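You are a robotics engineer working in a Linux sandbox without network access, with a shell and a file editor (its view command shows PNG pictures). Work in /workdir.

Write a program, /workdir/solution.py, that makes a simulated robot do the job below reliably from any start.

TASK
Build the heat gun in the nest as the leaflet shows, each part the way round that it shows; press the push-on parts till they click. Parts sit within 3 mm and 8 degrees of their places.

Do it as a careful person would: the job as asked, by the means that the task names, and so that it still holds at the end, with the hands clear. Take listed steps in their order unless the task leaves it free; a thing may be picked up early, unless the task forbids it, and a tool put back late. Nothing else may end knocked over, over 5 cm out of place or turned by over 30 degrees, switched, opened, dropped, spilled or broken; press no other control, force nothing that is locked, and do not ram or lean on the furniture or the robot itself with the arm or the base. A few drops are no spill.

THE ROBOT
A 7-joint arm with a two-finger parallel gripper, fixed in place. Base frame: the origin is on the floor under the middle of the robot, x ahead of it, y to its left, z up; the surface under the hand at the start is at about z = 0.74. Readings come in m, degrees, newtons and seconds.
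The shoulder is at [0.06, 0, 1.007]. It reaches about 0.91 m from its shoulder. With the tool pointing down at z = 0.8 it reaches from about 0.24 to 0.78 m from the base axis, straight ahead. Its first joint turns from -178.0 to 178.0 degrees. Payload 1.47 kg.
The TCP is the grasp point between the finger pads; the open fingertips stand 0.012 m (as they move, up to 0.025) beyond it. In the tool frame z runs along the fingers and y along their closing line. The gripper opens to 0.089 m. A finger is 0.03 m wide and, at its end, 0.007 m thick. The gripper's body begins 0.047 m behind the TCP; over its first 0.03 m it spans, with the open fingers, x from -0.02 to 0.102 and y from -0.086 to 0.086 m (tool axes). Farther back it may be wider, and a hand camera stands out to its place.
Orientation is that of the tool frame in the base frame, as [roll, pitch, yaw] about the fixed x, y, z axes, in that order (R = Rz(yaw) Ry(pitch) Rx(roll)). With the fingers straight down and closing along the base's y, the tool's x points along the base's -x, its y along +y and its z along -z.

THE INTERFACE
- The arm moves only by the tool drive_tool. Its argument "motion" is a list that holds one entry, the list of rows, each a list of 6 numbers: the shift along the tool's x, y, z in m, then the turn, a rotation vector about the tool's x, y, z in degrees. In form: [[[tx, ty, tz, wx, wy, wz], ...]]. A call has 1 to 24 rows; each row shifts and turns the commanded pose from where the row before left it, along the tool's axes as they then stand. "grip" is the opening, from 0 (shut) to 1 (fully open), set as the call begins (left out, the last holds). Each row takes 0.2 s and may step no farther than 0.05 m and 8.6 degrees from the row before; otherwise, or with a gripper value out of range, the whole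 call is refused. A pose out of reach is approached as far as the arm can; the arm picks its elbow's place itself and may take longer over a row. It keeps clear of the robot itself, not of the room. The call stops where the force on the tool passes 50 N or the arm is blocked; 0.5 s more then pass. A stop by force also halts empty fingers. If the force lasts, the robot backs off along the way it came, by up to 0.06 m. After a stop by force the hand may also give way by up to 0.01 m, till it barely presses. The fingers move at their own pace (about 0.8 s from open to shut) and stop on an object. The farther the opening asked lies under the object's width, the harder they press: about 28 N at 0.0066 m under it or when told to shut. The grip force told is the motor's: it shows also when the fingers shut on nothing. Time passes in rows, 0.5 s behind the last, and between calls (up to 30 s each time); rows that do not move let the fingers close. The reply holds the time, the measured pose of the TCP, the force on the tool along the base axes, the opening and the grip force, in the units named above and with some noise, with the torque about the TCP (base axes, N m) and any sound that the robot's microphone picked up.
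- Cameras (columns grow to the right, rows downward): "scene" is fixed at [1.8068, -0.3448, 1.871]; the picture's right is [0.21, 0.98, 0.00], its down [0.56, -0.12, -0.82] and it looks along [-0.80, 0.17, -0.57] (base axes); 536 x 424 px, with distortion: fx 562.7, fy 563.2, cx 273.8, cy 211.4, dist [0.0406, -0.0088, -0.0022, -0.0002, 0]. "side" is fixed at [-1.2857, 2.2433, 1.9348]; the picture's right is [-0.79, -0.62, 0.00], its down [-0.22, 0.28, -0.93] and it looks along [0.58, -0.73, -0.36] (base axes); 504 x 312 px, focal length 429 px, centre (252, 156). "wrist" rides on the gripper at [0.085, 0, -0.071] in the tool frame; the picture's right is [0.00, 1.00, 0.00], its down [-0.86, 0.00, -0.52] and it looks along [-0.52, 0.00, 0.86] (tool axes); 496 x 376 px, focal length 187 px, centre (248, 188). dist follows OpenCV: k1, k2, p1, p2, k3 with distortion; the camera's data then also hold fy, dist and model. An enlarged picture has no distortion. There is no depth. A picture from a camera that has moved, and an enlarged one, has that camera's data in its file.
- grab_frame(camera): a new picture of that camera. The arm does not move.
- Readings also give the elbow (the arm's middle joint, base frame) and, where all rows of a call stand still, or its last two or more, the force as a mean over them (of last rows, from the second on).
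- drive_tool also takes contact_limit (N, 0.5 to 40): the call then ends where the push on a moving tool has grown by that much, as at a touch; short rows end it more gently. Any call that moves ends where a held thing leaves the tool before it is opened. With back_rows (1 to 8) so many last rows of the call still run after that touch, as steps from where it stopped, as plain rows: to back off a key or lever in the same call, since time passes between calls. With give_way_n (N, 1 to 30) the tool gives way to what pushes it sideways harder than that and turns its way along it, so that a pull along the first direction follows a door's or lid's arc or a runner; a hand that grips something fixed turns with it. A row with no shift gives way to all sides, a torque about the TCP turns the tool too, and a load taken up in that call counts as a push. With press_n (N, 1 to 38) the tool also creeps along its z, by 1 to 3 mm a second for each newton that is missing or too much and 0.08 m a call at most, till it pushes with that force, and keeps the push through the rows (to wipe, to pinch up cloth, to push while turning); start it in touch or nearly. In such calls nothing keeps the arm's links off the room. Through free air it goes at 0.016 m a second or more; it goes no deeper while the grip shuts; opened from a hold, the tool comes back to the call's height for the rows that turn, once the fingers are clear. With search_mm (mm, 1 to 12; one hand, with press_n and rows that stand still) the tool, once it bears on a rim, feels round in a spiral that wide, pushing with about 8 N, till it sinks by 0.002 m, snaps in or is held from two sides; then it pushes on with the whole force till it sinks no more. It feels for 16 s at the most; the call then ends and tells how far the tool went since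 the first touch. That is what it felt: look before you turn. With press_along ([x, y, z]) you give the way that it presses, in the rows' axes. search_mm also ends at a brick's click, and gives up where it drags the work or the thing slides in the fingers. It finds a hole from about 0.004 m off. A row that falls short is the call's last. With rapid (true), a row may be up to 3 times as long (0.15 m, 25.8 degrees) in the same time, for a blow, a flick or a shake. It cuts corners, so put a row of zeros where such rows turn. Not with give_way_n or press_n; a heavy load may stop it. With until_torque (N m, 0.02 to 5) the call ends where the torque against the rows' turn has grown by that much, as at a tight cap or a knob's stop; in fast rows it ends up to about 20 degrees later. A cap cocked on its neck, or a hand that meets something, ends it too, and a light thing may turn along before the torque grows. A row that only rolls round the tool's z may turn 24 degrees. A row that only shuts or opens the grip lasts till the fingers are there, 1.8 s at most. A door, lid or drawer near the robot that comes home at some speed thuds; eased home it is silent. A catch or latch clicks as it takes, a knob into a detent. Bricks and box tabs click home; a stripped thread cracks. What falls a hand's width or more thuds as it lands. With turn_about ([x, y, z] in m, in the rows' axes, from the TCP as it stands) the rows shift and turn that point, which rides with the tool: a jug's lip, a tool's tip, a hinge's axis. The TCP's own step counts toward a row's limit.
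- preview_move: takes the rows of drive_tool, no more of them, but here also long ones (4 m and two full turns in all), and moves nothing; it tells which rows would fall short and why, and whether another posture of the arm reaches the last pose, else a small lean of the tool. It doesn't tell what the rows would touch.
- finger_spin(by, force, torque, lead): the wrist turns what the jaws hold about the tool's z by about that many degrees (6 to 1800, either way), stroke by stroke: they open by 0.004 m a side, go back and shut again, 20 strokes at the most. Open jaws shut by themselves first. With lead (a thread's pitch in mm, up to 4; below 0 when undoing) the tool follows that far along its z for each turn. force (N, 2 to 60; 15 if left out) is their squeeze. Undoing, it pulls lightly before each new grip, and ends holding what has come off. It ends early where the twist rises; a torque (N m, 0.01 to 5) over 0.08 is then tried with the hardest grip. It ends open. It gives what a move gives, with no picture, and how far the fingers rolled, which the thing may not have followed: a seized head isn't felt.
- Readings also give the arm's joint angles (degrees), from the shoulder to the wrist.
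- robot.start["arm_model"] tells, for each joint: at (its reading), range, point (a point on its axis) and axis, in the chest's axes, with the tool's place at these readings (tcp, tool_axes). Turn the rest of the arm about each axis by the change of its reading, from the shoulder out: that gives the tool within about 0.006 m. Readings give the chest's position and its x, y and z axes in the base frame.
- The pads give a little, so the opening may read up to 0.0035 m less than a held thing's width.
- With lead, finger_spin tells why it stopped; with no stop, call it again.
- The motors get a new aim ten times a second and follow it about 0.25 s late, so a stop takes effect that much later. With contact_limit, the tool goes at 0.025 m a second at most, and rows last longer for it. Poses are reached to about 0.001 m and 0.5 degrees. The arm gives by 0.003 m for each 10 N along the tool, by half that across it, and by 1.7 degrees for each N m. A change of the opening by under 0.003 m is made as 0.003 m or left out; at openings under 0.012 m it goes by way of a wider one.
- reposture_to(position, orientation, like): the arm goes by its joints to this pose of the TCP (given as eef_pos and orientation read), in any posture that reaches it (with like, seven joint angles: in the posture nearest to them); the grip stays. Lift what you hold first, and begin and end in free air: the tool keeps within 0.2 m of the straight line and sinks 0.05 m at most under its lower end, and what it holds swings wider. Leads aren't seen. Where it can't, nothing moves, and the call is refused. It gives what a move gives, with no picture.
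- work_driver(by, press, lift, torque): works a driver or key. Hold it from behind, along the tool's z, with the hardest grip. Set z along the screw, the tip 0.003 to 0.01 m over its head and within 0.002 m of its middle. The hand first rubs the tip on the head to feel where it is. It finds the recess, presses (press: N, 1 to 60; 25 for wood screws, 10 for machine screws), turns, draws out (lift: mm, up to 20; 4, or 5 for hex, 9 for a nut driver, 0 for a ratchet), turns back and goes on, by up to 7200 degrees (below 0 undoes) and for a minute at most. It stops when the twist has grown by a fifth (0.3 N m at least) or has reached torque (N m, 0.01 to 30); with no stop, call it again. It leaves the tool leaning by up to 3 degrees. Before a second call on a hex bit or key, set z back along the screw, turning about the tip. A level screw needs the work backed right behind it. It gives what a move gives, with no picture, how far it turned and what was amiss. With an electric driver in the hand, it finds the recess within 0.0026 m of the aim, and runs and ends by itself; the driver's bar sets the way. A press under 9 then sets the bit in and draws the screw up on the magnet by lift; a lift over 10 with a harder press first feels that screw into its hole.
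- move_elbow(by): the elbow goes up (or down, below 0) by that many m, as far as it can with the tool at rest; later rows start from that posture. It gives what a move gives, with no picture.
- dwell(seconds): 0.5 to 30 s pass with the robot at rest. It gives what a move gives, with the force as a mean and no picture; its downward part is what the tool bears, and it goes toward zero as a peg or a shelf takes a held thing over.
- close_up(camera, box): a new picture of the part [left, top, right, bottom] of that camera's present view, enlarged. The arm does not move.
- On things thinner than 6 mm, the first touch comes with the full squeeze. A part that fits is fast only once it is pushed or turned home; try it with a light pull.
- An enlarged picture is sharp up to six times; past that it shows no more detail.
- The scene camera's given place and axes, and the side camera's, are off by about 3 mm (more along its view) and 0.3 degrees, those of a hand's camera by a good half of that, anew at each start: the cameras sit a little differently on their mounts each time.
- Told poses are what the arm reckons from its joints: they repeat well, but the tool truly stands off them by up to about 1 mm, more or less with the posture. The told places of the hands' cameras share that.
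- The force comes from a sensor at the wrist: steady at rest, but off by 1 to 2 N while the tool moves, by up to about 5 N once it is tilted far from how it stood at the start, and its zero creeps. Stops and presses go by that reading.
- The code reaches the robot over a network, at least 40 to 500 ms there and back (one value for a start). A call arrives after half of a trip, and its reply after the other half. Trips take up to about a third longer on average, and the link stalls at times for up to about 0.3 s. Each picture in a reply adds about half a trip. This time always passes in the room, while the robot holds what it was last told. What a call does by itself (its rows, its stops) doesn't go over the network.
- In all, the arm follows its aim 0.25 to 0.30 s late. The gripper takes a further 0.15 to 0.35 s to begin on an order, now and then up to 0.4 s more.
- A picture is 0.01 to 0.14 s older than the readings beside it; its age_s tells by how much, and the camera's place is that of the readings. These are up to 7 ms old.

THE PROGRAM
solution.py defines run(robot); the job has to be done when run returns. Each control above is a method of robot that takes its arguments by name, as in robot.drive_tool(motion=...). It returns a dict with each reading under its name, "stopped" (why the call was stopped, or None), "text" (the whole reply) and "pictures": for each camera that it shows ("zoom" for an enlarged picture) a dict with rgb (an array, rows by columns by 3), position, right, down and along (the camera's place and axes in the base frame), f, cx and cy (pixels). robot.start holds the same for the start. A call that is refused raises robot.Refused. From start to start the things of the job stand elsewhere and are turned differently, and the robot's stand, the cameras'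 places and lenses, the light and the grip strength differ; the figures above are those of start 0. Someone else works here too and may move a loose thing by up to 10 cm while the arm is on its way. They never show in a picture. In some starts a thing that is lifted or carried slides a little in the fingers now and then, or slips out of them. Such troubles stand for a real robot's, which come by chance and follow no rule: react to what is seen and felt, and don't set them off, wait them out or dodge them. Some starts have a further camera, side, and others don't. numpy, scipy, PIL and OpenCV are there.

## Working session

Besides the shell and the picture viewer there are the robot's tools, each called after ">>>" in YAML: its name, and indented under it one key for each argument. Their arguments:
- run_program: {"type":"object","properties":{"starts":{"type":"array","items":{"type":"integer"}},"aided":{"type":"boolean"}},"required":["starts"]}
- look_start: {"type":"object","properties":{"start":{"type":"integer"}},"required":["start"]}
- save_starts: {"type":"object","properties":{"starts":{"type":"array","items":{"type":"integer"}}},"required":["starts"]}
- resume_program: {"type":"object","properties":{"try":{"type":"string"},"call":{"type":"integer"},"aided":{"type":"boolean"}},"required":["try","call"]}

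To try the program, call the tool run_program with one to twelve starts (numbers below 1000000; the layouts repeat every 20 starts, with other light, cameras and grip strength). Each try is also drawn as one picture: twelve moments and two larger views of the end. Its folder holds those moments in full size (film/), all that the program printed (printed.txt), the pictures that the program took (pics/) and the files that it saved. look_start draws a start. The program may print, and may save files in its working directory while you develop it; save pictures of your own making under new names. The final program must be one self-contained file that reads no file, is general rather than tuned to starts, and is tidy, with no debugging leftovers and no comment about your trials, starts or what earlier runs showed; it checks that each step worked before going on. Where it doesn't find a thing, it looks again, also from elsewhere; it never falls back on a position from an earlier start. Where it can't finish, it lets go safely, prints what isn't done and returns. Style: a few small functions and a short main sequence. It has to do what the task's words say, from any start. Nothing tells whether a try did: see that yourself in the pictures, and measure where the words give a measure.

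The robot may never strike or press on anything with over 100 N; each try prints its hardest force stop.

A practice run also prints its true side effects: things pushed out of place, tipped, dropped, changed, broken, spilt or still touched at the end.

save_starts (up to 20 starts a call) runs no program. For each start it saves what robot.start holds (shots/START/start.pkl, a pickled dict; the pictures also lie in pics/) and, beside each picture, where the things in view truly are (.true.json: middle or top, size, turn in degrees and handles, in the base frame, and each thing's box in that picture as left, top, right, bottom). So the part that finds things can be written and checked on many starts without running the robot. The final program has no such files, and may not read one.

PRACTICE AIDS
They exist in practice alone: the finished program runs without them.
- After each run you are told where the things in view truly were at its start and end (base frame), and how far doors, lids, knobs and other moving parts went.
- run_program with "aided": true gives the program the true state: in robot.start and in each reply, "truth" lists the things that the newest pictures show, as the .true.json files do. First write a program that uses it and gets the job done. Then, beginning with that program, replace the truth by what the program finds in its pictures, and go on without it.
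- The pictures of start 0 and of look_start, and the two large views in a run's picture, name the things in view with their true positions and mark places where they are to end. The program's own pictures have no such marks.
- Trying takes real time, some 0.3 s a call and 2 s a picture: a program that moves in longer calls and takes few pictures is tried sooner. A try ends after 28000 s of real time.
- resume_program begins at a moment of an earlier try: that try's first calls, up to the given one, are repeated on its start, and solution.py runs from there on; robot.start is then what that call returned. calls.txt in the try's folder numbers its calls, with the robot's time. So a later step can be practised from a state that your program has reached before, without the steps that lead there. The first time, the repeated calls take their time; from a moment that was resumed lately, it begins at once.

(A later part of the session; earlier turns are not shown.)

```bash
cd /workdir && cat src/a_geometry.py src/b_models.py
```

```text
"""Builds the heat gun in its nest, step by step as the leaflet shows.

Things are found by fitting solid models to the edges in the wrist camera's pictures.
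Lengths are in mm and angles in degrees; poses are 4x4 matrices in the base frame.
"""
from collections import namedtuple
from contextlib import suppress
from functools import lru_cache
from itertools import islice, product

import cv2
import numpy as np
from scipy.optimize import linear_sum_assignment
from scipy.spatial import ConvexHull
from scipy.spatial.transform import Rotation

inv, norm = np.linalg.inv, np.linalg.norm
X, Y, Z = np.eye(3)


# ---------------------------------------------------------------- geometry

def pose(x=0, y=0, z=0, rx=0, ry=0, rz=0):
    """A pose from a shift and a rotation vector."""
    T = np.eye(4)
    T[:3, :3] = cv2.Rodrigues(np.radians(np.array([rx, ry, rz], float)))[0]
    T[:3, 3] = x, y, z
    return T


def unpose(T):
    return np.r_[T[:3, 3], Rotation.from_matrix(T[:3, :3]).as_rotvec(degrees=True)]


def apply(T, points):
    return np.asarray(points, float) @ T[:3, :3].T + T[:3, 3]


def unit(v):
    return v / (norm(v, axis=-1, keepdims=True) + 1e-12)


def angle(a, b):
    return np.degrees(np.arctan2(norm(np.cross(a, b)), a @ b))


def bearing(v):
    return np.degrees(np.arctan2(v[1], v[0]))


def wrap(degrees):
    return (degrees + 180) % 360 - 180


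def swing(a, b):
    """The least rotation that takes direction a to direction b."""
    axis = np.cross(a, b)
    return pose(0, 0, 0, *unit(axis if norm(axis) > 1e-6 else np.cross(a, [1, 2, 3])) * angle(a, b))


def about(point, T):
    """The motion T, made about a point instead of the origin."""
    return pose(*point) @ T @ pose(*-point)


def grid(xs, ys, zs=(0,)):
    return np.stack(np.meshgrid(xs, ys, zs, indexing="ij"), -1).reshape(-1, 3).astype(float)


def box(x0, x1, y0, y1, z0, z1, bevel=0):
    """Corners of a box whose top edges are bevelled."""
    top = grid((x0 + bevel, x1 - bevel), (y0 + bevel, y1 - bevel), (z1,))
    return np.r_[grid((x0, x1), (y0, y1), (z0, z1 - bevel)), top]


def prism(outline, z0, z1):
    return np.array([(x, y, z) for x, y in outline for z in (z0, z1)], float)


def bar(section, x0, x1):
    return np.array([(x, y, z) for y, z in section for x in (x0, x1)], float)


def lathe(*profile, sides=32):
    """Points of a round solid about z, from (radius, z) pairs."""
    a = (np.arange(sides) + 0.5) * 2 * np.pi / sides
    return np.concatenate([np.c_[r * np.cos(a), r * np.sin(a), 0 * a + z] for r, z in profile])


def placed(T, *solids):
    return [apply(T, solid) for solid in solids]


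def paired(*solids):
    """The solids and their mirror images across y = 0."""
    return [solid * [1, side, 1] for solid in solids for side in (1, -1)]


def hull_planes(hull):
    return np.unique(hull.equations.round(5), axis=0)


def centroid(hull):
    inner = hull.points.mean(0)
    cones = hull.points[hull.simplices] - inner
    return inner + np.average(cones.sum(1) / 4, 0, np.abs(np.linalg.det(cones)))


def hull_edges(hull, step):
    """Points along a hull's edges, each with the edge's direction and the normals of its two faces."""
    n, edges = hull.equations[:, :3], []
    for i, k in np.argwhere(hull.neighbors > np.arange(len(n))[:, None]):
        j = hull.neighbors[i, k]
        if n[i] @ n[j] < 0.9999:
            a, b = hull.points[np.delete(hull.simplices[i], k)]
            count = max(1, int(norm(b - a) / step))
            edges += [(a + (b - a) * (m + 0.5) / count, unit(b - a), n[i], n[j]) for m in range(count)]
    return edges


class Shape:
    """A union of convex solids. Those given as `bulk` fill space, but their edges are not looked for."""

    def __init__(self, *solids, bulk=(), step=1.5):
        self.solids = [*solids, *bulk]
        hulls = [ConvexHull(points) for points in self.solids]
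        self.faces = [hull_planes(hull) for hull in hulls]
        self.first = np.cumsum([0] + [len(p) for p in self.faces[:-1]])
        self.planes = np.concatenate(self.faces).astype(np.float32)
        self.edges = np.array([e for hull in hulls[:len(solids)] for e in hull_edges(hull, step)])
        self.corners = np.concatenate(self.solids)
        self.centre = np.average([centroid(hull) for hull in hulls], 0, [hull.volume for hull in hulls])
        self.middle = (self.corners.min(0) + self.corners.max(0)) / 2
        self.radius = norm(self.corners - self.centre, axis=1).max()

    def hides(self, points, eye):
        """Which points this shape hides from the eye."""
        rays = unit(eye - points)
        hidden = norm(np.cross(self.centre - points, rays), axis=1) < self.radius
        gap = points[hidden].astype(np.float32) @ self.planes[:, :3].T + self.planes[:, 3] + 0.03
        rate = rays[hidden].astype(np.float32) @ self.planes[:, :3].T + 1e-9
        if len(gap):
            enter = np.maximum.reduceat(np.where(rate < 0, -gap / rate, 0), self.first, axis=1)
            leave = np.minimum.reduceat(np.where(rate > 0, -gap / rate, 1e9), self.first, axis=1)
            hidden[hidden] = (enter < leave).any(axis=1)
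        return hidden

    def outline(self, eye):
        """Points and directions of the silhouettes and creases that face the eye."""
        p, t, n1, n2 = self.edges.transpose(1, 0, 2)
        ray = unit(eye - p)
        a, b = (ray * n1).sum(1) > 0, (ray * n2).sum(1) > 0
        sharp = (n1 * n2).sum(1) < 0.87
        keep = ((a != b) | (a & sharp)) & (np.abs((ray * t).sum(1)) < 0.95)
        return p[keep], t[keep]


# ---------------------------------------------------------------- models
# The gun's frame: x runs along the barrel from its rear end, z = 0 is where the halves meet.

HANDLE = pose(96, rz=-15)
NEST_HEIGHT = 54
POCKETS = {"cutout": (0, -43.1, 24, 12), "switch": (-8, -69, 16, 26), "board": (0, -105.9, 26, 32),
           "capacitor": (0, -135.4, 26, 12), "inlet": (0, -157.3, 24, 17)}
TRIGGER_PIN = pose(9.46, -62)
MUZZLE_ROOM = Shape(box(215, 295, -45, 45, -NEST_HEIGHT, 0))


def finger_tip(gap):
    """How far the fingertips stand beyond the TCP at an opening."""
    return np.sqrt(55 ** 2 - (gap / 2 - 9) ** 2) - 30.1


def finger_solids(gap):
    plate = [(x * side, z) for x, z in [(13, 0), (16, -3), (16, -40)] for side in (1, -1)]
    solids = [box(-15, 15, 0, 2, -38.5, -1.5), np.array([(x, y, z) for x, z in plate for y in (2, 6.95)]),
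              box(-8, 8, 6, 13.9, -45, -11.7)]
    links = bar([(1, -48), (7, -38), (15, -38), (40, -62), (40, -75), (1, -75)], -17, 17)
    return paired(*placed(pose(0, gap / 2, finger_tip(gap)), *solids, links))


@lru_cache(maxsize=None)
def finger_shape(gap):
    solids = finger_solids(gap)
    return Shape(*solids[:6], bulk=solids[6:] + [box(-20, 20, -55, 55, -150, -47)])


def nest_shape():
    def post(half, length):
        return bar([(half, -42), (half, -15), (half + 4, -8), (half + 12, -8), (half + 12, -42)], -length / 2, length / 2)

    def cradle(half):
        return *paired(post(half, 18)), box(-9, 9, -half, half, -42, -29.5)
    return Shape(*placed(pose(29), *cradle(29.5)), *placed(pose(139), *cradle(29.5)), apply(pose(rz=90), post(0.5, 36)),
                 *placed(HANDLE @ pose(y=-159, rz=-90), *cradle(25.5)), box(94, 164.4, -157, -143, -42, -41.9),
                 box(-22, 183.6, -189.7, 54.7, -NEST_HEIGHT, -42, 1.5), step=2.5)


def lower_shape():
    ribs = [(0, 3.1, 21), (10.2, 13.1, 21), (48.5, 51.4, 6), (55, 58.1, 14.3), (84, 87.1, 14.3), (90.65, 93.6, 9),
            (102.7, 111.7, 18.5), (116.8, 120, 17.8)]
    barrel = paired(box(0, 174, 26, 29, -8, 0), box(171, 189, 17.8, 24.3, -1, -0.05), box(138.5, 154.5, 24, 26, -1, 7, 0.7),
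                    *[box(x0, x1, r + 1, 27, -4, -0.05) for x0, x1, r in ribs])
    handle = [box(-21, -18, -149, -33, -8, -0.05), box(18, 21, -149, -86.5, -8, -0.05), box(18, 21, -53.5, -24, -8, -0.05),
              box(-25, -18, -168.8, -148.9, -8, 0), box(18, 25, -168.8, -148.9, -8, 0),
              apply(TRIGGER_PIN, lathe((2.35, -13), (2.35, 4), (1, 7), sides=16))]
    for x, y, width, length in POCKETS.values():
        for w, d, turn in (width, length, 0), (width, length, 180), (0.7 * length, width, 90), (0.7 * length, width, -90):
            handle += placed(pose(x, y, rz=turn), box(-w / 2, w / 2, d / 2 + 0.6, d / 2 + 2.6, -16.5, -3, 0.7))
    shell = paired(bar([(26, -8), (29, -8), (23, -23), (20, -20)], 0, 174), bar([(20, -20), (23, -23), (8, -29), (0, -29), (0, -26)], 0, 174),
                   bar([(18, -1), (24, -1), (17, -17), (13, -13)], 171, 189), bar([(13, -13), (17, -17), (0, -24), (0, -18)], 171, 189))
    grip = [box(-20, 20, -150, -27, -21, -16.5), box(-25, 25, -168.8, -148.9, -29, -16.5), box(-21, -18, -168, -33, -17, -8),
            box(18, 21, -168, -24, -17, -12), box(16, 18, -129, -121, -8, 7), box(-18, -16, -129, -121, -8, 7)]
    return Shape(*barrel, *placed(HANDLE, *handle), bulk=shell + placed(HANDLE, *grip), step=2)


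def upper_shape():
    def arch(half, height, radius):
        a = np.linspace(0, np.pi / 2, 6)
        side = np.r_[[(half, 0)], np.c_[half - radius + radius * np.cos(a), height - radius + radius * np.sin(a)]]
        return np.r_[side, side * [-1, 1]]
    vents = [box(19.2 + 6 * i, 21.8 + 6 * i, -11, 11, 28, 29.1) for i in range(6)]
    handle = placed(HANDLE @ pose(rz=-90), bar(arch(21, 20.9, 13), 20, 150), bar([(25, 0), (25, 22), (18, 29), (-18, 29), (-25, 22), (-25, 0)], 148.9, 168.8),
                    box(64.85, 116.8, -3.06, 3.06, 15, 23.4))
    return Shape(bar(arch(29, 29, 21), 0.5, 7), bar(arch(29, 29, 21), 7, 173.6), bar(arch(24, 24, 23.9), 170, 188.5), *handle, *vents,
                 apply(pose(75.2), lathe((3.1, 28), (3.1, 36), (2.1, 37), sides=16)), box(106.2, 162, -6, 6, 28, 29.1), step=2)


def block(width, length, height, *marks):
    """A bevelled block with marks (x0, x1, y0, y1) on its top."""
    body = box(-width / 2, width / 2, -length / 2, length / 2, 0, height, 1)
    return body, *[box(*mark, height - 1, height + 0.1 + 0.02 * i) for i, mark in enumerate(marks)]


def disc(half, *radii):
    return Shape(lathe((24, -half), (25, 1 - half), (25, half - 1), (24, half)),
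                 *[lathe((r, -half - 0.05 * i), (r, half + 0.05 * i)) for i, r in enumerate(radii, 1)])


def rings(z, *radii):
    """Circles that show on a flat face at height z."""
    return [lathe((r, z - 0.05 * i), (r, z + 0.05 * i), sides=32 if r > 8 else 16) for i, r in enumerate(radii, 1)]


class Thing:
    """Something on the table: its shape, its main colour, and its pose once it has been found."""

    def __init__(self, name, colour, shape, rests=None, turns=1):
        self.name, self.colour, self.shape, self.turns = name, colour, shape, turns
        self.rests = rests or [grounded(shape, pose())]
        self.pose, self.origin, self.seat, self.seated, self.clicked = None, None, pose(), False, False

    @property
    def centre(self):
        return apply(self.pose, self.shape.centre)


ROUND = 24


class Part(Thing):
    """A part of the gun.

    seat: its place in the gun's frame. turns: how many turns about its z look alike (ROUND if all do).
    holds: where the fingers can pinch it. ups: its directions that can point up at rest, the usual one first.
    depth: how far it goes into or onto its seat. push: the way it is pushed on, if it is a push-on part.
    """

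    def __init__(self, name, colour, shape, seat, holds, ups, depth, turns=1, push=None, base="lower half", two_faced=False):
        super().__init__(name, colour, shape, [settled(shape, swing(up, Z)) for up in ups], turns)
        self.seat, self.holds, self.depth, self.push, self.base = seat, holds, depth, push, base
        self.large = shape.radius > 100
        self.alike = [pose(rz=360 * i / turns) @ pose(rx=flip) for i in range(turns) for flip in (0, 180)[:1 + two_faced]]

    @property
    def done(self):
        return self.seated and (self.push is None or self.clicked)


def grounded(shape, T):
    """The pose shifted so that the shape stands on z = 0, its centre over the origin."""
    return pose(*-apply(T, shape.centre)[:2], -apply(T, shape.corners)[:, 2].min()) @ T


def settled(shape, T):
    """The grounded pose in which a shape comes to rest when it is put down turned like T."""
    planes, up = hull_planes(ConvexHull(shape.corners)), T[2, :3]
    for _ in range(4):
        up = -unit(planes[np.argmax(planes[:, :3] @ up / (planes[:, :3] @ shape.centre + planes[:, 3])), :3])
    return grounded(shape, swing(T[:3, :3] @ up, Z) @ T)


def tipped(shape, rest, tilt):
    """Grounded poses, tilted off a rest, from which the shape surely falls back into it."""
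    turns = [np.r_[0, 0, 0, tilt * axis] for axis in (X, Y, -X, -Y)[:4 if tilt else 1]]
    return [grounded(shape, pose(*turn) @ rest) for turn in turns if angle(settled(shape, pose(*1.3 * turn) @ rest)[2, :3], rest[2, :3]) < 3]


def hold(width, frame, across, up):
    """A pinch along the frame's y, on faces that span the given ranges of its x and z."""
    return width, frame, grid(np.linspace(*across, 13), (0,), np.linspace(*up, 13))


def block_holds(width, length, height):
    return [hold(width, pose(rz=90), (-length / 2, length / 2), (1, height - 1)),
            hold(length, pose(), (-width / 2, width / 2), (1, height - 1))]


def round_hold(radius, z0, z1):
    return hold(2 * radius, pose(), (0, 0), (z0, z1))


def face_hold(thickness, middle, radius):
    width, frame, patch = hold(thickness, pose(z=middle, rx=90), (-radius, radius), (-radius, radius))
    return width, frame, patch[norm(patch, axis=1) < radius + 0.01]


def gun_parts():
    """The parts, in the leaflet's order."""
    def in_pocket(name, colour, height, *solids, turns=2, ups=(Z, X, Y, -Z)):
        x, y, width, length = POCKETS[name]
        return Part(name, colour, Shape(*solids), HANDLE @ pose(x, y, -16.5), block_holds(width, length, height), ups, 14, turns)

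    every_way = Z, X, -X, Y, -Y, -Z
    terminals = [(-2.5, 2.5, y - 1.5, y + 1.5) for y in (-7, 0, 7)]
    fins = [box(4.1 * i - 0.85, 4.1 * i + 0.85, -3, 14, 2, 28.5) for i in range(-2, 3)]
    blade = [(4.6, 4.5), (7.9, 7.3), (15.9, 7.3), (21.15, -22.6), (12.5, -23.1), (4.6, -22.6)]
    housing_holds = lambda z0, z1: [hold(42, HANDLE @ pose(rz=90), (-112, -88), (z0, z1)), hold(58, pose(), (35, 60), (z0, z1))]
    return [
        Part("lower half", "green", lower_shape(), pose(), housing_holds(-8, 0), [Z], 22, base="nest"),
        Part("heater", "plain", Shape(lathe((20.7, 0), (21.5, 0.8), (21.5, 3.2), (20.7, 4)), lathe((17.45, 4), (17.45, 127.8))),
             pose(112.25, ry=90), [round_hold(17.45, 30, 126)], [X], 22, ROUND),
        Part("vane ring", "blue", disc(4, 20.4, 10.3), pose(98.15, ry=90), [face_hold(8, 0, 24), round_hold(25, -3, 3)],
             [X, Z], 25, ROUND, two_faced=True),
        Part("motor", "plain", Shape(lathe((13.75, 0), (13.75, 6)), lathe((13.75, 6), (13.75, 36.3), (12.55, 37.5)), lathe((4.5, 37), (4.5, 39.4), (3.9, 40)),
                                     lathe((1.57, 38), (1.57, 54), (0.9, 55), sides=16)),
             pose(90, ry=-90), [round_hold(13.8, 1, 36)], [Z, X], 14, ROUND),
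        Part("fan wheel", "plain", Shape(lathe((22.5, 0), (22.5, 2)), lathe((22.5, 14.5), (22.5, 16)), *rings(16, 16, 5, 1.9), *rings(0, 1.9),
                                         bulk=[lathe((20, 1), (20, 15))], step=0.45),
             pose(46.3, ry=-90), [face_hold(16, 8, 22), round_hold(22.2, 0, 16)], [Z, X, -Z], 11.3, ROUND, X, "motor"),
        Part("air grille", "dark", disc(3, 18.7), pose(6.65, ry=90), [face_hold(6, 0, 24), round_hold(25, -2, 2)],
             [X, Z], 25, ROUND, two_faced=True),
        Part("trigger", "red", Shape(prism(blade, 0, 23), lathe((5.75, 0), (5.75, 23)), *rings(23, 2.9), *rings(0, 2.9)), HANDLE @ TRIGGER_PIN @ pose(z=-11.5),
             [hold(30.2, pose(y=-7.8), (8, 16), (0, 23)), hold(22.7, pose(5.5, 1, rz=100), (0, 0), (0, 23)),
              hold(23, pose(z=11.5, rx=90), (6, 16), (-6, 21))], every_way, 19),
        in_pocket("switch", "plain", 28, *block(16, 26, 28, (-5.5, 5.5, -10, 10), *terminals)),
        Part("board", "mixed", Shape(box(-13, 13, -16, 16, 0, 4, 0.5), box(-9, 9, -14.6, -5.5, 2, 19.4, 1), *fins), HANDLE @ pose(*POCKETS["board"][:2], -16.5),
             [hold(18.1, pose(rz=90), (-3, 14), (4, 28.5)), hold(28.6, pose(y=-0.3), (-8, 8), (4, 18)), hold(26, pose(rz=90), (-16, 16), (0, 3.5))],
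             (*every_way, Y - Z), 14),
        in_pocket("cutout", "plain", 28, *block(24, 12, 28, (5, 9, -2.5, 2.5), (-9, -5, -2.5, 2.5)),
                  apply(pose(z=18.4, rx=90), lathe((6.4, -6.1), (6.4, 6.1)))),
        in_pocket("inlet", "plain", 30, *block(24, 17, 30, (4, 8, 2.5, 7.5), (-8, -4, 2.5, 7.5)), prism([(-5, 0), (5, 0), (0, -7)], 29, 30.1), turns=1, ups=every_way),
        in_pocket("capacitor", "yellow", 28, *block(26, 12, 28)),
        Part("upper half", "green", upper_shape(), pose(), housing_holds(0, 8), [Z], 14, push=-Z),
        Part("heat shield", "dark", Shape(lathe((28.7, 0), (28.7, 17.5), (24.5, 44)), *rings(0, 26.2), *rings(44, 18.35)),
             pose(174, ry=90), [round_hold(28.5, 0, 17.5)], [X, Z, -Z], 67, ROUND, -X, "heater"),
        Part("nozzle", "plain", Shape(lathe((19.8, 0), (19.8, 18), (6, 39.5)), lathe((6, 39.5), (5.7, 54)), *rings(0, 18.7)),
             pose(222, ry=90), [round_hold(19.8, 0, 18)], [X - 0.4 * Z, Z], 19, ROUND, -X, "heater"),
        Part("knob", "red", Shape(lathe((11.05, 0), (11.05, 12.7), (9.7, 14)), *rings(0, 3.3)), pose(75.2, z=29.2), [round_hold(11, 0, 13)],
             [Z, X, -Z], 8, ROUND, -Z, "upper half"),
        Part("grip pad", "dark", Shape(box(-11.25, 11.25, -32, 32, 0, 11, 2), box(-3.3, 3.3, -26.3, 26.3, -0.05, 1)), HANDLE @ pose(y=-90.8, z=21),
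             [hold(23, pose(rz=90), (-16, 16), (0, 9)), hold(64, pose(), (-11, 11), (0, 9))], [Z, X, -Z], 3, 2, -Z, "upper half"),
    ]


RACK_PLACES = {"heater": pose(-65.7, 39.6, 31.8, ry=90), "vane ring": pose(59.2, -26.2, 34, ry=90),
               "air grille": pose(15.4, -26.2, 34, ry=90), "heat shield": pose(-73.7, -26.5, 37.9, ry=90)}


def fixtures():
    """The leaflet on its stand, the nest and the rack."""
    sheet = apply(pose(ry=30.5), box(0, 2, -213.3, 213.3, 0, 330))
    stand = np.r_[apply(pose(3), sheet), grid((210,), (-213, 213))]
    pegs = [box(x - 4.5, x + 4.5, y - 6.5, y + 6.5, 0, 22) for x, y in (*product((-39, 35.5), (26, 53)), *product((-66, -37.5), (-7, -46)))]
    slots = [box(x - 8, x + 8, -50, -2, 0, 20) for x in (15.4, 59.2)]
    return (Thing("leaflet", "paper", Shape(sheet, bulk=[stand], step=6)), Thing("nest", "brown", nest_shape()),
            Thing("rack", "brown", Shape(box(-80.4, 80.4, -64.7, 64.7, 0, 5.5, 1), bulk=pegs + slots, step=2.5)))
```

```bash
cd /workdir && cat src/c_vision.py src/e_arm.py
```

```text
# ---------------------------------------------------------------- vision

FLAT = (5, 5, 0, 0, 0, 5)
GROUND = pose(-500, -1000) @ np.diag([2, 2, 1, 1])
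LEAST_SHARE = {"plain": 0.15, "paper": 0.35, "dark": 0.4, "green": 0.3, "blue": 0.05, "mixed": 0.2, "red": 0.4, "brown": 0.04, "yellow": 0.4}


def chroma(rgb):
    level = np.log(cv2.GaussianBlur(rgb.astype(np.float32), (0, 0), 1) + 4)
    return level[..., ::2] - level[..., 1:2]


def sample(image, uv, mode=cv2.INTER_LINEAR):
    """The image's values at a 2-D array of pixel positions."""
    return cv2.remap(image, uv.astype(np.float32), None, mode)


def camera_pose(picture):
    T = np.eye(4)
    T[:3] = np.transpose([picture["right"], picture["down"], picture["along"], np.multiply(picture["position"], 1000)])
    return pose(*unpose(T))


class View:
    """A wrist picture with its camera's pose, its edges, and the shapes and poses of the fingers and their load."""

    def __init__(self, picture, mount, wood, fingers, *load):
        self.rgb, self.wood, self.fingers, self.load = picture["rgb"], wood, fingers, load
        self.f, self.centre = picture["f"], np.array([picture["cx"], picture["cy"]]) - 0.5
        self.camera = camera_pose(picture) @ mount
        image = cv2.GaussianBlur(self.rgb.astype(np.float32), (0, 0), 1.0)
        self.gx, self.gy = (cv2.Sobel(image, cv2.CV_32F, i, 1 - i, scale=1 / 8) for i in (1, 0))
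        self.level = cv2.GaussianBlur(image, (0, 0), 2.0) + 25
        self.grain = float(np.median(norm((self.gx / self.level)[::4, ::4], axis=2))) + 0.001

    @property
    def eye(self):
        return self.camera[:3, 3]

    @property
    def projection(self):
        return np.c_[self.f * np.eye(3, 2), np.r_[self.centre, 1]] @ inv(self.camera)[:3]

    def project(self, points):
        q = apply(inv(self.camera), points)
        return self.f * q[..., :2] / np.maximum(q[..., 2:], 1) + self.centre

    def inside(self, uv, margin=3):
        return ((uv > margin) & (uv < np.array(self.rgb.shape[1::-1]) - margin)).all(-1)

    def tint(self, colour):
        """The pixels of a colour; "table" for the table's own (paler where it is overexposed), "plain" for other greys and whites."""
        hue, brightness = chroma(self.rgb), np.minimum(self.rgb[..., 2:], 1.1 * np.percentile(self.rgb[..., 2], 85))
        red, blue = hue[..., 0] - self.wood[0] + 0.05, hue[..., 1] - self.wood[1] - 0.13
        wood = np.minimum((brightness + 4) * np.exp(np.insert(self.wood, 1, 0) - self.wood[1]) - 4, 254)
        table = norm(hue - chroma(wood), axis=2) < 0.05
        plain = ~table & (np.abs(red) < 0.2) & (np.abs(blue + 0.05) < 0.3)
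        light = (self.level[..., 1] - 25) / np.percentile(self.rgb[..., 1], 90)
        smooth = norm(np.hypot(self.gx, self.gy) / self.level, axis=2) < 0.04 + 3 * self.grain
        masks = {"table": table & smooth & (light > 0.3), "plain": plain, "paper": plain, "mixed": ~table & (red < 0.2),
                 "dark": (light < np.where(table, 0.3, 0.55)) & (np.abs(red) < 0.35), "green": (red < -0.35) & (blue < -0.2),
                 "blue": blue > 0.25, "red": red > 0.45, "brown": red > 0.3, "yellow": (blue < -0.6) & (red > -0.05) & (red < 0.45)}
        return masks[colour].astype(np.float32)

    def silhouette(self, shape, T):
        mask = np.zeros(self.rgb.shape[:2], np.uint8)
        for solid in placed(T, *shape.solids):
            uv = np.clip(self.project(solid), -9000, 9000).round().astype(np.int32)
            if (apply(inv(self.camera), solid)[:, 2] > 0).any():
                cv2.fillConvexPoly(mask, cv2.convexHull(uv), 1)
        return mask

    def seen(self, shape, T, others=(), most=900):
        """The shape's edge points that show in this picture, and their edges' normals there."""
        p, t = shape.outline(apply(inv(T), self.eye))
        p, t = apply(T, p), t @ T[:3, :3].T
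        keep = np.flatnonzero(self.inside(self.project(p)))
        keep = keep[::len(keep) // most + 1]
        for other, U in [self.fingers, *[entry for entry in (*self.load, *others) if entry[0] is not shape], (shape, T)]:
            if len(keep):
                keep = keep[~other.hides(apply(inv(U), p[keep]), apply(inv(U), self.eye))]
        p, t = p[keep], t[keep]
        return p, unit(self.project(p + 0.1 * t) - self.project(p))[:, ::-1] * [1, -1]

    def shows(self, shape, T):
        return self.inside(self.project(apply(T, shape.edges[::9, 0]))).any()

    def edge_offsets(self, uv, normal, sigma):
        """How far along each normal the picture's nearest edge lies (pixels), and how sure that is."""
        steps = np.arange(-int(2.5 * sigma) - 2, int(2.5 * sigma) + 3.0)
        line = uv[:, None] + steps[:, None] * normal[:, None]
        level = np.maximum(sample(self.level, uv[:, None]), 25)
        gx, gy = sample(self.gx, line) / level, sample(self.gy, line) / level
        nx, ny = normal[:, 0, None, None], normal[:, 1, None, None]
        g = np.maximum(norm(gx * nx + gy * ny, axis=2) - norm(gx * ny - gy * nx, axis=2), 0)
        left, mid, right = g[:, :-2], g[:, 1:-1], g[:, 2:]
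        peak = (mid > left) & (mid >= right)
        at = steps[1:-1] + peak * 0.5 * (right - left) / np.maximum(2 * mid - left - right, 1e-9)
        w = peak * mid ** 2 / (mid ** 2 + (4 * self.grain) ** 2) * np.sqrt(mid / (mid + 0.03)) * np.exp(-0.5 * (at / sigma) ** 2)
        total = w.sum(1)
        return (w * at).sum(1) / (total + 1e-9), total / (total + 0.15)

    def edge_maps(self, spread):
        """For eight directions of the normal, how near a good edge each pixel is."""
        maps, size = [], 2 * int(spread) + 1
        table = cv2.GaussianBlur(cv2.medianBlur(self.tint("table"), 5), (0, 0), 1.5)
        gx, gy = self.gx / self.level, self.gy / self.level
        tx, ty = (cv2.Sobel(table, cv2.CV_32F, i, 1 - i, scale=1 / 8) for i in (1, 0))
        for a in np.arange(8) * np.pi / 8:
            g = np.maximum(norm(gx * np.cos(a) + gy * np.sin(a), axis=2) - 2 * norm(gx * np.sin(a) - gy * np.cos(a), axis=2), 0)
            border = np.maximum(np.abs(tx * np.cos(a) + ty * np.sin(a)) - 2 * np.abs(tx * np.sin(a) - ty * np.cos(a)), 0)
            g = (g ** 2 / (g ** 2 + (4 * self.grain) ** 2 + 0.015 ** 2) + 3 * border).astype(np.float32)
            maps.append(cv2.blur(cv2.dilate(g, np.ones((size, size))), (size, size)))
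        return np.array(maps)


def edge_equations(view, shape, T, reach, others, *frames):
    """Normal equations for small motions of the shape in the given frames, and how well each edge point is matched."""
    p, normal = view.seen(shape, T, others)
    if len(p) < 3:
        return np.zeros((6 * len(frames),) * 2), np.zeros(6 * len(frames)), np.zeros(len(p))
    q = apply(inv(view.camera), p)
    offset, weight = view.edge_offsets(view.project(p), normal, np.clip(reach * view.f / np.median(q[:, 2]), 0.8, 30))
    push = np.c_[normal, -(normal * q[:, :2]).sum(1) / q[:, 2]] @ view.camera[:3, :3].T
    J = np.hstack([np.c_[push @ F[:3, :3], np.radians(np.cross(p - F[:3, 3], push)) @ F[:3, :3]] for F in frames])
    weighted = J.T * weight / (0.3 + reach) ** 2
    return weighted @ J, weighted @ (offset * q[:, 2] / view.f), weight


def reaches(first):
    """Shrinking distances within which an edge is looked for."""
    return [*np.geomspace(first, 0.15, 4 + int(2.5 * np.log(first / 0.15))), 0.15]


def fit(shape, T, views, slack=FLAT, reach=2, others=(), axes=np.eye(4)):
    """Moves the shape onto the edges in the views, by about `slack` along and about the axes. Gives the pose and a score."""
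    stiffness, moved = (np.array(slack) + 1e-4) ** -2, np.zeros(6)
    for reach in reaches(reach):
        frame = pose(*apply(T, shape.centre), *unpose(axes)[3:])
        H, b, weights = np.diag(stiffness), -stiffness * moved, []
        for view in views:
            dH, db, weight = edge_equations(view, shape, T, reach, others, frame)
            depth = np.r_[0.008 * apply(inv(frame), view.eye), 0, 0, 0]
            trust = inv(np.eye(6) + dH @ (np.outer(depth, depth) + np.diag([0.1] * 3 + [5 / shape.radius] * 3) ** 2))
            H, b, weights = H + trust @ dH, b + trust @ db, np.r_[weights, weight]
        step = np.linalg.solve(H, b)
        T, moved = frame @ pose(*step) @ inv(frame) @ T, moved + step
    return T, weights.sum() / (len(weights) + 5)


def locate(shape, T, views, slack, loose, others, axes):
    """Like fit, but also tries poses within the `loose` slack. The farther off one lies, the better it has to suit the views."""
    def merit(U, score):
        return score - 0.06 * norm(unpose(inv(frame) @ U @ inv(T) @ frame) / loose)

    frame, wide = pose(*apply(T, shape.centre), *unpose(axes)[3:]), np.eye(3)[np.array(loose[:3]) > 1.5]
    U, score = fit(shape, T, views, slack, 1.5, others, axes)
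    best = merit(U, score) + 0.025, U, score
    for reach, shift in (2.5, 0 * X), (6, 0 * X), *[(1.5, shift) for shift in (*wide, *-wide)]:
        if best[2] < 0.62:
            U, score = fit(shape, pose(*axes[:3, :3] @ (0.6 * shift * loose[:3])) @ T, views, loose, reach, others, axes)
            best = max(best, (merit(U, score), U, score), key=lambda entry: entry[0])
    return best[1:]


def match(view, shape, T, others):
    """How much of the shape's edges the view bears out."""
    weights = edge_equations(view, shape, T, 0.2, others, T)[2]
    return weights.sum() / (len(weights) + 5)


def calibrate(shape, T, views, finger_views):
    """Finds how the camera truly sits on the hand, from views of one fixed thing and of the fingers."""
    stiffness, moved, mount = np.array([5, 5, 10, .05, .05, 5, 2, 2, 2, .2, .2, .2]) ** -2, np.zeros(12), pose()
    for reach in reaches(3) + [0.15] * 2:
        H, b = np.diag(stiffness), -stiffness * moved
        for view in views:
            dH, db, _ = edge_equations(view, shape, T, reach, (), T, view.camera)
            H, b = H + dH, b + db
        for view in finger_views:
            dH, db, _ = edge_equations(view, *view.fingers, reach, (), view.camera)
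            H[6:, 6:], b[6:] = H[6:, 6:] + dH, b[6:] + db
        step = np.linalg.solve(H, b)
        T, mount, moved = T @ pose(*step[:6]), mount @ pose(*-step[6:]), moved + step
        for view in views + finger_views:
            view.camera = view.camera @ pose(*-step[6:])
    return T, mount


def lying_poses(thing, rests, spot):
    """The thing on a surface point, in each of these rests and turned every way that looks different."""
    for rest in rests:
        upright = abs(rest[2, 2]) > 0.99
        step = 15 if upright and thing.turns == ROUND else min(7.5, 750 / thing.shape.radius)
        for yaw in np.arange(0, 360 / thing.turns if upright else 360, step):
            yield pose(*spot, rz=yaw) @ rest


def disc_grid(radius, pitch):
    shifts = grid(*[np.arange(-radius, radius + pitch, pitch)] * 2)
    return shifts[norm(shifts, axis=1) <= radius]


def matcher(thing, view, blur):
    """A function that tells, for a pose and each of some shifts, how well the view's edges and colours suit the thing."""
    def merits(T, shifts):
        def values(image, points):
            x, y, z = apply(to_pixels, points).T.astype(np.float32)[:, :, None] + moves[:, None]
            return cv2.remap(image, x / z, y / z, cv2.INTER_NEAREST).sum(0)

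        moves = (to_pixels[:, :3] @ shifts.T).astype(np.float32)
        p, normal = view.seen(thing.shape, T, most=250)
        p, normal = p[::len(p) // 70 + 1], normal[::len(p) // 70 + 1]
        bins = np.round(np.arctan2(normal[:, 1], normal[:, 0]) * 8 / np.pi).astype(int) % 8
        edges, colour = sum(values(maps[k], p[bins == k]) for k in set(bins)), values(tint, apply(T, inner)) / len(inner)
        return edges / (len(p) + 5) * np.minimum(1, 0.3 + 2.5 * colour) * (colour > 0.03)

    maps, tint, to_pixels = view.edge_maps(blur), view.tint(thing.colour), view.projection
    inner = np.concatenate([0.6 * s.mean(0) + 0.4 * s[::len(s) // 4] for s in thing.shape.solids])
    inner = inner[::len(inner) // 30 + 1]
    return merits


def best_shifts(merits, poses, shifts, count):
    """So many of the poses that suit best, each at its best shift, with their merits."""
    ranked = [(row.max(), pose(*shifts[row.argmax()]) @ T) for T in poses for row in [merits(T, shifts)]]
    return [entry for entry in sorted(ranked, key=lambda entry: -entry[0])[:count] if entry[0] > 0]


def search(thing, view, poses, radius, others=()):
    """The best fit of a thing in a view, from any of these poses shifted by up to `radius`. Gives the pose and a score."""
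    shape, pitch = thing.shape, max(1.5, min(7, thing.shape.radius / 20), radius / 40)
    merits = matcher(thing, view, 0.5 * pitch * view.f / norm(view.eye - poses[0][:3, 3]))
    fits = [fit(shape, T, [view], FLAT, 0.8 * pitch, others) for _, T in best_shifts(merits, poses, disc_grid(radius, pitch), 5)]
    for T, _ in sorted(fits, key=lambda found: found[1])[-1:]:
        fits.append(fit(shape, about(apply(T, shape.middle), pose(rz=180)) @ T, [view], FLAT, 0.8 * pitch, others))
    fits = [(T, score) for T, score in fits if colour_share(thing, T, view) > LEAST_SHARE[thing.colour]]
    return max(fits, key=lambda found: found[1], default=(None, 0))


def tumbled_poses(part, spot):
    """The part with its centre at a spot, turned every way that looks different; a housing half only leans."""
    step, ups = min(18, 1000 / part.shape.radius), [rest[2, :3] for rest in part.rests]
    for polar in np.arange(0, 30 if part.large else 91 if len(part.alike) > part.turns else 181, step):
        count = 1 + int(360 / step * np.sin(np.radians(polar)) / part.turns)
        ups += [(pose(rz=360 * i / count / part.turns) @ pose(ry=polar))[:3, 2] for i in range(count)]
    return [pose(*spot, rz=yaw) @ swing(up, Z) @ pose(*-part.shape.centre) for up in ups for yaw in np.arange(0, 360, step / 1.2)]


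def tumbled_guesses(part, views, spot, radius):
    """Likely poses of a part that lies any way round and at any height near a spot, from views from several sides."""
    pitch, found = max(2, radius / 22, part.shape.radius / 30), []
    matchers = [matcher(part, view, 0.65 * pitch * view.f / norm(view.eye - spot)) for view in views]
    for view, merits in zip(views, matchers):
        for _, T in best_shifts(merits, tumbled_poses(part, spot), disc_grid(radius + 10, pitch), 100):
            ray = np.arange(-40, 41, 2)[:, None] * unit(view.eye - apply(T, part.shape.centre))
            found += best_shifts(lambda *shifted: sum(merits(*shifted) for merits in matchers), [T], ray, 1)
    return [T for _, T in sorted(found, key=lambda entry: -entry[0])[:25]]


def edge_count(shape, T, views, others):
    return sum(len(view.seen(shape, T, others, most=9999)[0]) for view in views)


def support(shape, T, score, views, others):
    """A fit's score, weighted by the number of edge points that it rests on."""
    return score and score * np.sqrt(edge_count(shape, T, views, others))


def fit_tumbled(part, views, guesses, others):
    """The best free fit from any of the guesses, or of that one turned over. What is mostly hidden scores low."""
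    shape, turns = part.shape, Rotation.create_group("O").as_rotvec(degrees=True)
    for reach in max(2.5, shape.radius / 20), 1:
        fits = [fit(shape, T, views, (5, 5, 5, 12, 12, 12), reach, others) for T in guesses if T is not None]
        fits = [(T, score) for T, score in fits if score and max(colour_share(part, T, view) for view in views) > LEAST_SHARE[part.colour]]
        if not fits:
            return None, 0
        best, _ = max(fits, key=lambda entry: entry[1] * support(shape, *entry, views, others))
        guesses = [best] if part.large else [best @ about(shape.middle, pose(0, 0, 0, *turn)) for turn in turns]
    shown = edge_count(shape, best, views, others) / (edge_count(shape, best, views, ()) + 1)
    return best, np.median([match(view, shape, best, others) for view in views]) * min(1, 2 * shown)


def recognise(part, view, rests, spot, radius, others):
    """Searches for a part in each of these rests, and takes the one that accounts for most edges."""
    found = [search(part, view, list(lying_poses(part, [rest], spot)), radius, others) for rest in rests]
    return max(found, key=lambda entry: support(part.shape, *entry, [view], others))


def colour_share(thing, T, view):
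    """How much of the thing's silhouette has its main colour."""
    mask = view.silhouette(thing.shape, T) > view.silhouette(*view.fingers)
    return view.tint(thing.colour)[mask].sum() / (mask.sum() + 1)


def wood_colour(views):
    """The chroma of the table top: the commonest among the pale, warm pixels."""
    colours = np.concatenate([chroma(view.rgb)[::6, ::6][(view.rgb[::6, ::6, 1] > 90) & (view.rgb[::6, ::6, 0] < 250)] for view in views])
    colour = np.median(colours[colours[:, 0] > colours[:, 1] + 0.08], axis=0)
    for radius in 0.1, 0.05, 0.03:
        colour = np.median(colours[norm(colours - colour, axis=1) < radius], axis=0)
    return colour


def grown(mask, radius):
    """A mask of ground cells, widened by a radius, or narrowed if that is negative."""
    if radius < 0:
        return ~grown(~mask, -radius)
    return cv2.distanceTransform((~mask).astype(np.uint8), cv2.DIST_L2, 5) * GROUND[0, 0] <= radius


def ground(views, level, known, colour=None):
    """The ground cells that any view shows, past the known things, in a colour or at all."""
    cells = False
    for view in views:
        hidden = sum(view.silhouette(*entry) for entry in [*known, view.fingers])
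        rim = 2 * int(5 * view.f / (view.eye[2] - level)) + 3
        shown = (cv2.dilate(hidden, np.ones((rim, rim))) == 0) * (view.tint(colour) if colour else np.float32(1))
        to_pixels = (view.projection @ pose(z=level) @ GROUND)[:, [0, 1, 3]]
        cells |= cv2.warpPerspective(shown, to_pixels, (800, 1000), flags=cv2.INTER_LINEAR | cv2.WARP_INVERSE_MAP) > 0.7
    return cells


def table_top(views, level):
    """The ground cells within the table's outline."""
    bare = grown(grown(ground(views, level, [], "table"), -15), 15)
    return cv2.fillConvexPoly(np.zeros(bare.shape, np.uint8), cv2.convexHull(cv2.findNonZero(bare.astype(np.uint8))), 1) > 0


def unknown_cells(views, level, known):
    """The ground cells, amid the bare table, that something unknown covers in all views."""
    bare = grown(grown(ground(views, level, known, "table"), -6), 6)
    return grown(grown(bare, 70), -74) & ground(views, level, known) & ~bare


def patches(cells, level):
    """The middles and radii of the solid patches among some ground cells, the largest first."""
    count, labels = cv2.connectedComponents(grown(grown(cells, -5), 5).astype(np.uint8))
    found = [apply(pose(z=level) @ GROUND, np.c_[np.argwhere(labels == i)[:, ::-1], np.zeros((labels == i).sum())]) for i in range(1, count)]
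    return [(p.mean(0), norm(p - p.mean(0), axis=1).max()) for p in sorted(found, key=len, reverse=True) if len(p) > 25]


# ---------------------------------------------------------------- the arm

CAMERA = np.array([85, 0, -72])
FULL_GAP = 88.8


class Trouble(Exception):
    """A step did not go as planned."""


class Hopeless(Exception):
    """The job can't be finished."""


class Lost(Trouble):
    """A thing is not where it was thought to be."""

    def __init__(self, thing):
        super().__init__(f"the {thing.name} is not where it was")
        self.thing = thing


def between(a, b, step):
    """Poses on the straight way from a to b, b included."""
    move = unpose(inv(a) @ b)
    count = int(max(norm(move[:3]) / step, norm(move[3:]) / 7.5)) + 1
    return [a @ pose(*move * (i + 1) / count) for i in range(count)]


class Arm:
    """The robot's controls in terms of poses. `load` is the part in the fingers and `held` its pose in the tool's frame."""

    def __init__(self, robot):
        self.robot, self.reply, self.lens = robot, robot.start, robot.start["pictures"]["wrist"]
        self.shoulder = np.multiply(robot.start["chest position"], 1000) + 60 * X
        self.aim, self.camera = self.tool, inv(self.tool) @ camera_pose(self.lens)
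        self.mount, self.wood, self.load, self.held, self.clicked = pose(), None, None, pose(), False

    @property
    def tool(self):
        turn = Rotation.from_euler("xyz", self.reply["orientation"], degrees=True)
        return pose(*np.multiply(self.reply["eef_pos"], 1000), *turn.as_rotvec(degrees=True))

    @property
    def gap(self):
        return 1000 * self.reply["finger_gap"]

    @property
    def force(self):
        return np.array(self.reply["contact_force"])

    def twist_posture(self):
        """The present posture, its twist counted the way round that the wrist is wound."""
        rx, ry, twist = posture(self.tool, self.shoulder)
        wound = abs(twist) > 140 and twist * self.reply["joint angles"][6] > 0
        return np.array([rx, ry, twist - 360 * np.sign(twist) * wound])

    def drive(self, poses, **options):
        """One call through the poses. The commanded pose is tracked, and drawn toward the measured one."""
        way = [self.aim, *poses]
        rows = [(unpose(inv(a) @ b) / [1000, 1000, 1000, 1, 1, 1]).tolist() for a, b in zip(way, way[1:])]
        try:
            self.reply = self.robot.drive_tool(motion=[rows], **options)
        except self.robot.Refused as refusal:
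            raise Trouble(f"a move was refused: {refusal}") from None
        self.clicked |= "click" in self.reply["text"] or "snap" in self.reply["text"]
        off = unpose(inv(way[-1]) @ self.tool)
        if self.reply["stopped"] or norm(self.force) < 4:
            self.aim = way[-1] @ pose(*off * (1 if self.reply["stopped"] or norm(off) > 2 else 0.35))
        else:
            self.aim = way[-1]
        if self.load and ("left the tool" in self.reply["text"] or self.gap < 1.5):
            raise Lost(self.load)
        return not self.reply["stopped"] and not ("out of reach" in self.reply["text"] and norm(off) > 3)

    def follow(self, poses, **options):
        """Drives the tool through the poses; False if it was stopped on the way."""
        return all(self.drive(poses[i:i + 24], **options) for i in range(0, len(poses), 24))

    def line(self, goal, step=40, **options):
        return self.follow(between(self.aim, goal, step), **options)

    def settle(self, goal, way):
        """Goes to a pose, and comes in again while the tool stands too far off it across the way."""
        self.line(goal, 3)
        for side in X, Y, -X, -Y:
            if norm(np.cross(apply(goal, 25 * Z) - apply(self.tool, 25 * Z), way)) < 0.4:
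                break
            self.follow([pose(*1.5 * np.cross(way, side + Z) - 1.5 * way) @ goal, pose(*-way) @ goal, goal])

    def press(self, way, force, **options):
        """Pushes along a direction with a force."""
        self.drive([self.aim] * 4, press_n=force, press_along=(way @ self.tool[:3, :3]).tolist(), **options)
        self.aim = self.tool

    def press_home(self, way, forces):
        """Pushes harder and harder till a click is heard, then eases off. As the arm gives outward, a downward push aims inward."""
        way = unit(way + 0.45 * way[2] * unit((self.tool[:3, 3] - self.shoulder) * [1, 1, 0]))
        for force in forces:
            if not self.clicked:
                self.press(way, force)
        if not self.clicked and max(forces) > 30:
            self.line(pose(*4 * way) @ self.aim, 0.4, contact_limit=5)
        self.press(way, 1)

    def unwind(self):
        """Brings the upper arm, which winds up over many moves, back to its middle. The tool has to hang free and straight."""
        joints = self.reply["joint angles"]
        like = [bearing(self.tool[:3, 3] - self.shoulder), 0, 0, joints[3], 0, joints[5], 0]
        with suppress(self.robot.Refused):
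            self.reply = self.robot.reposture_to(position=self.reply["eef_pos"], orientation=self.reply["orientation"], like=like)
        self.aim = self.tool

    def grip(self, gap):
        self.drive([self.aim], grip=min(1, float(gap) / FULL_GAP))

    def view(self, point=None, size=None):
        """A picture, enlarged to `size` around a point if one is given."""
        frame, centre = np.array(self.lens["rgb"].shape[1::-1]), np.array([self.lens["cx"], self.lens["cy"]])
        half = frame / 2
        if point is not None:
            q = apply(inv(self.tool @ self.camera), point)
            half = half * np.clip(self.lens["f"] * size * norm(q) / q[2] ** 2 / frame[1], 1 / 6, 1)
            centre = centre + self.lens["f"] * q[:2] / q[2]
        centre = np.clip(centre, half, frame - half)
        picture = self.robot.close_up(camera="wrist", box=[*map(float, centre - half), *map(float, centre + half)])["pictures"]["zoom"]
        tool = camera_pose(picture) @ inv(self.camera)
        load = [(self.load.shape, tool @ self.held)] if self.load else []
        return View(picture, self.mount, self.wood, (finger_shape(round(self.gap, 1)), tool), *load)
```

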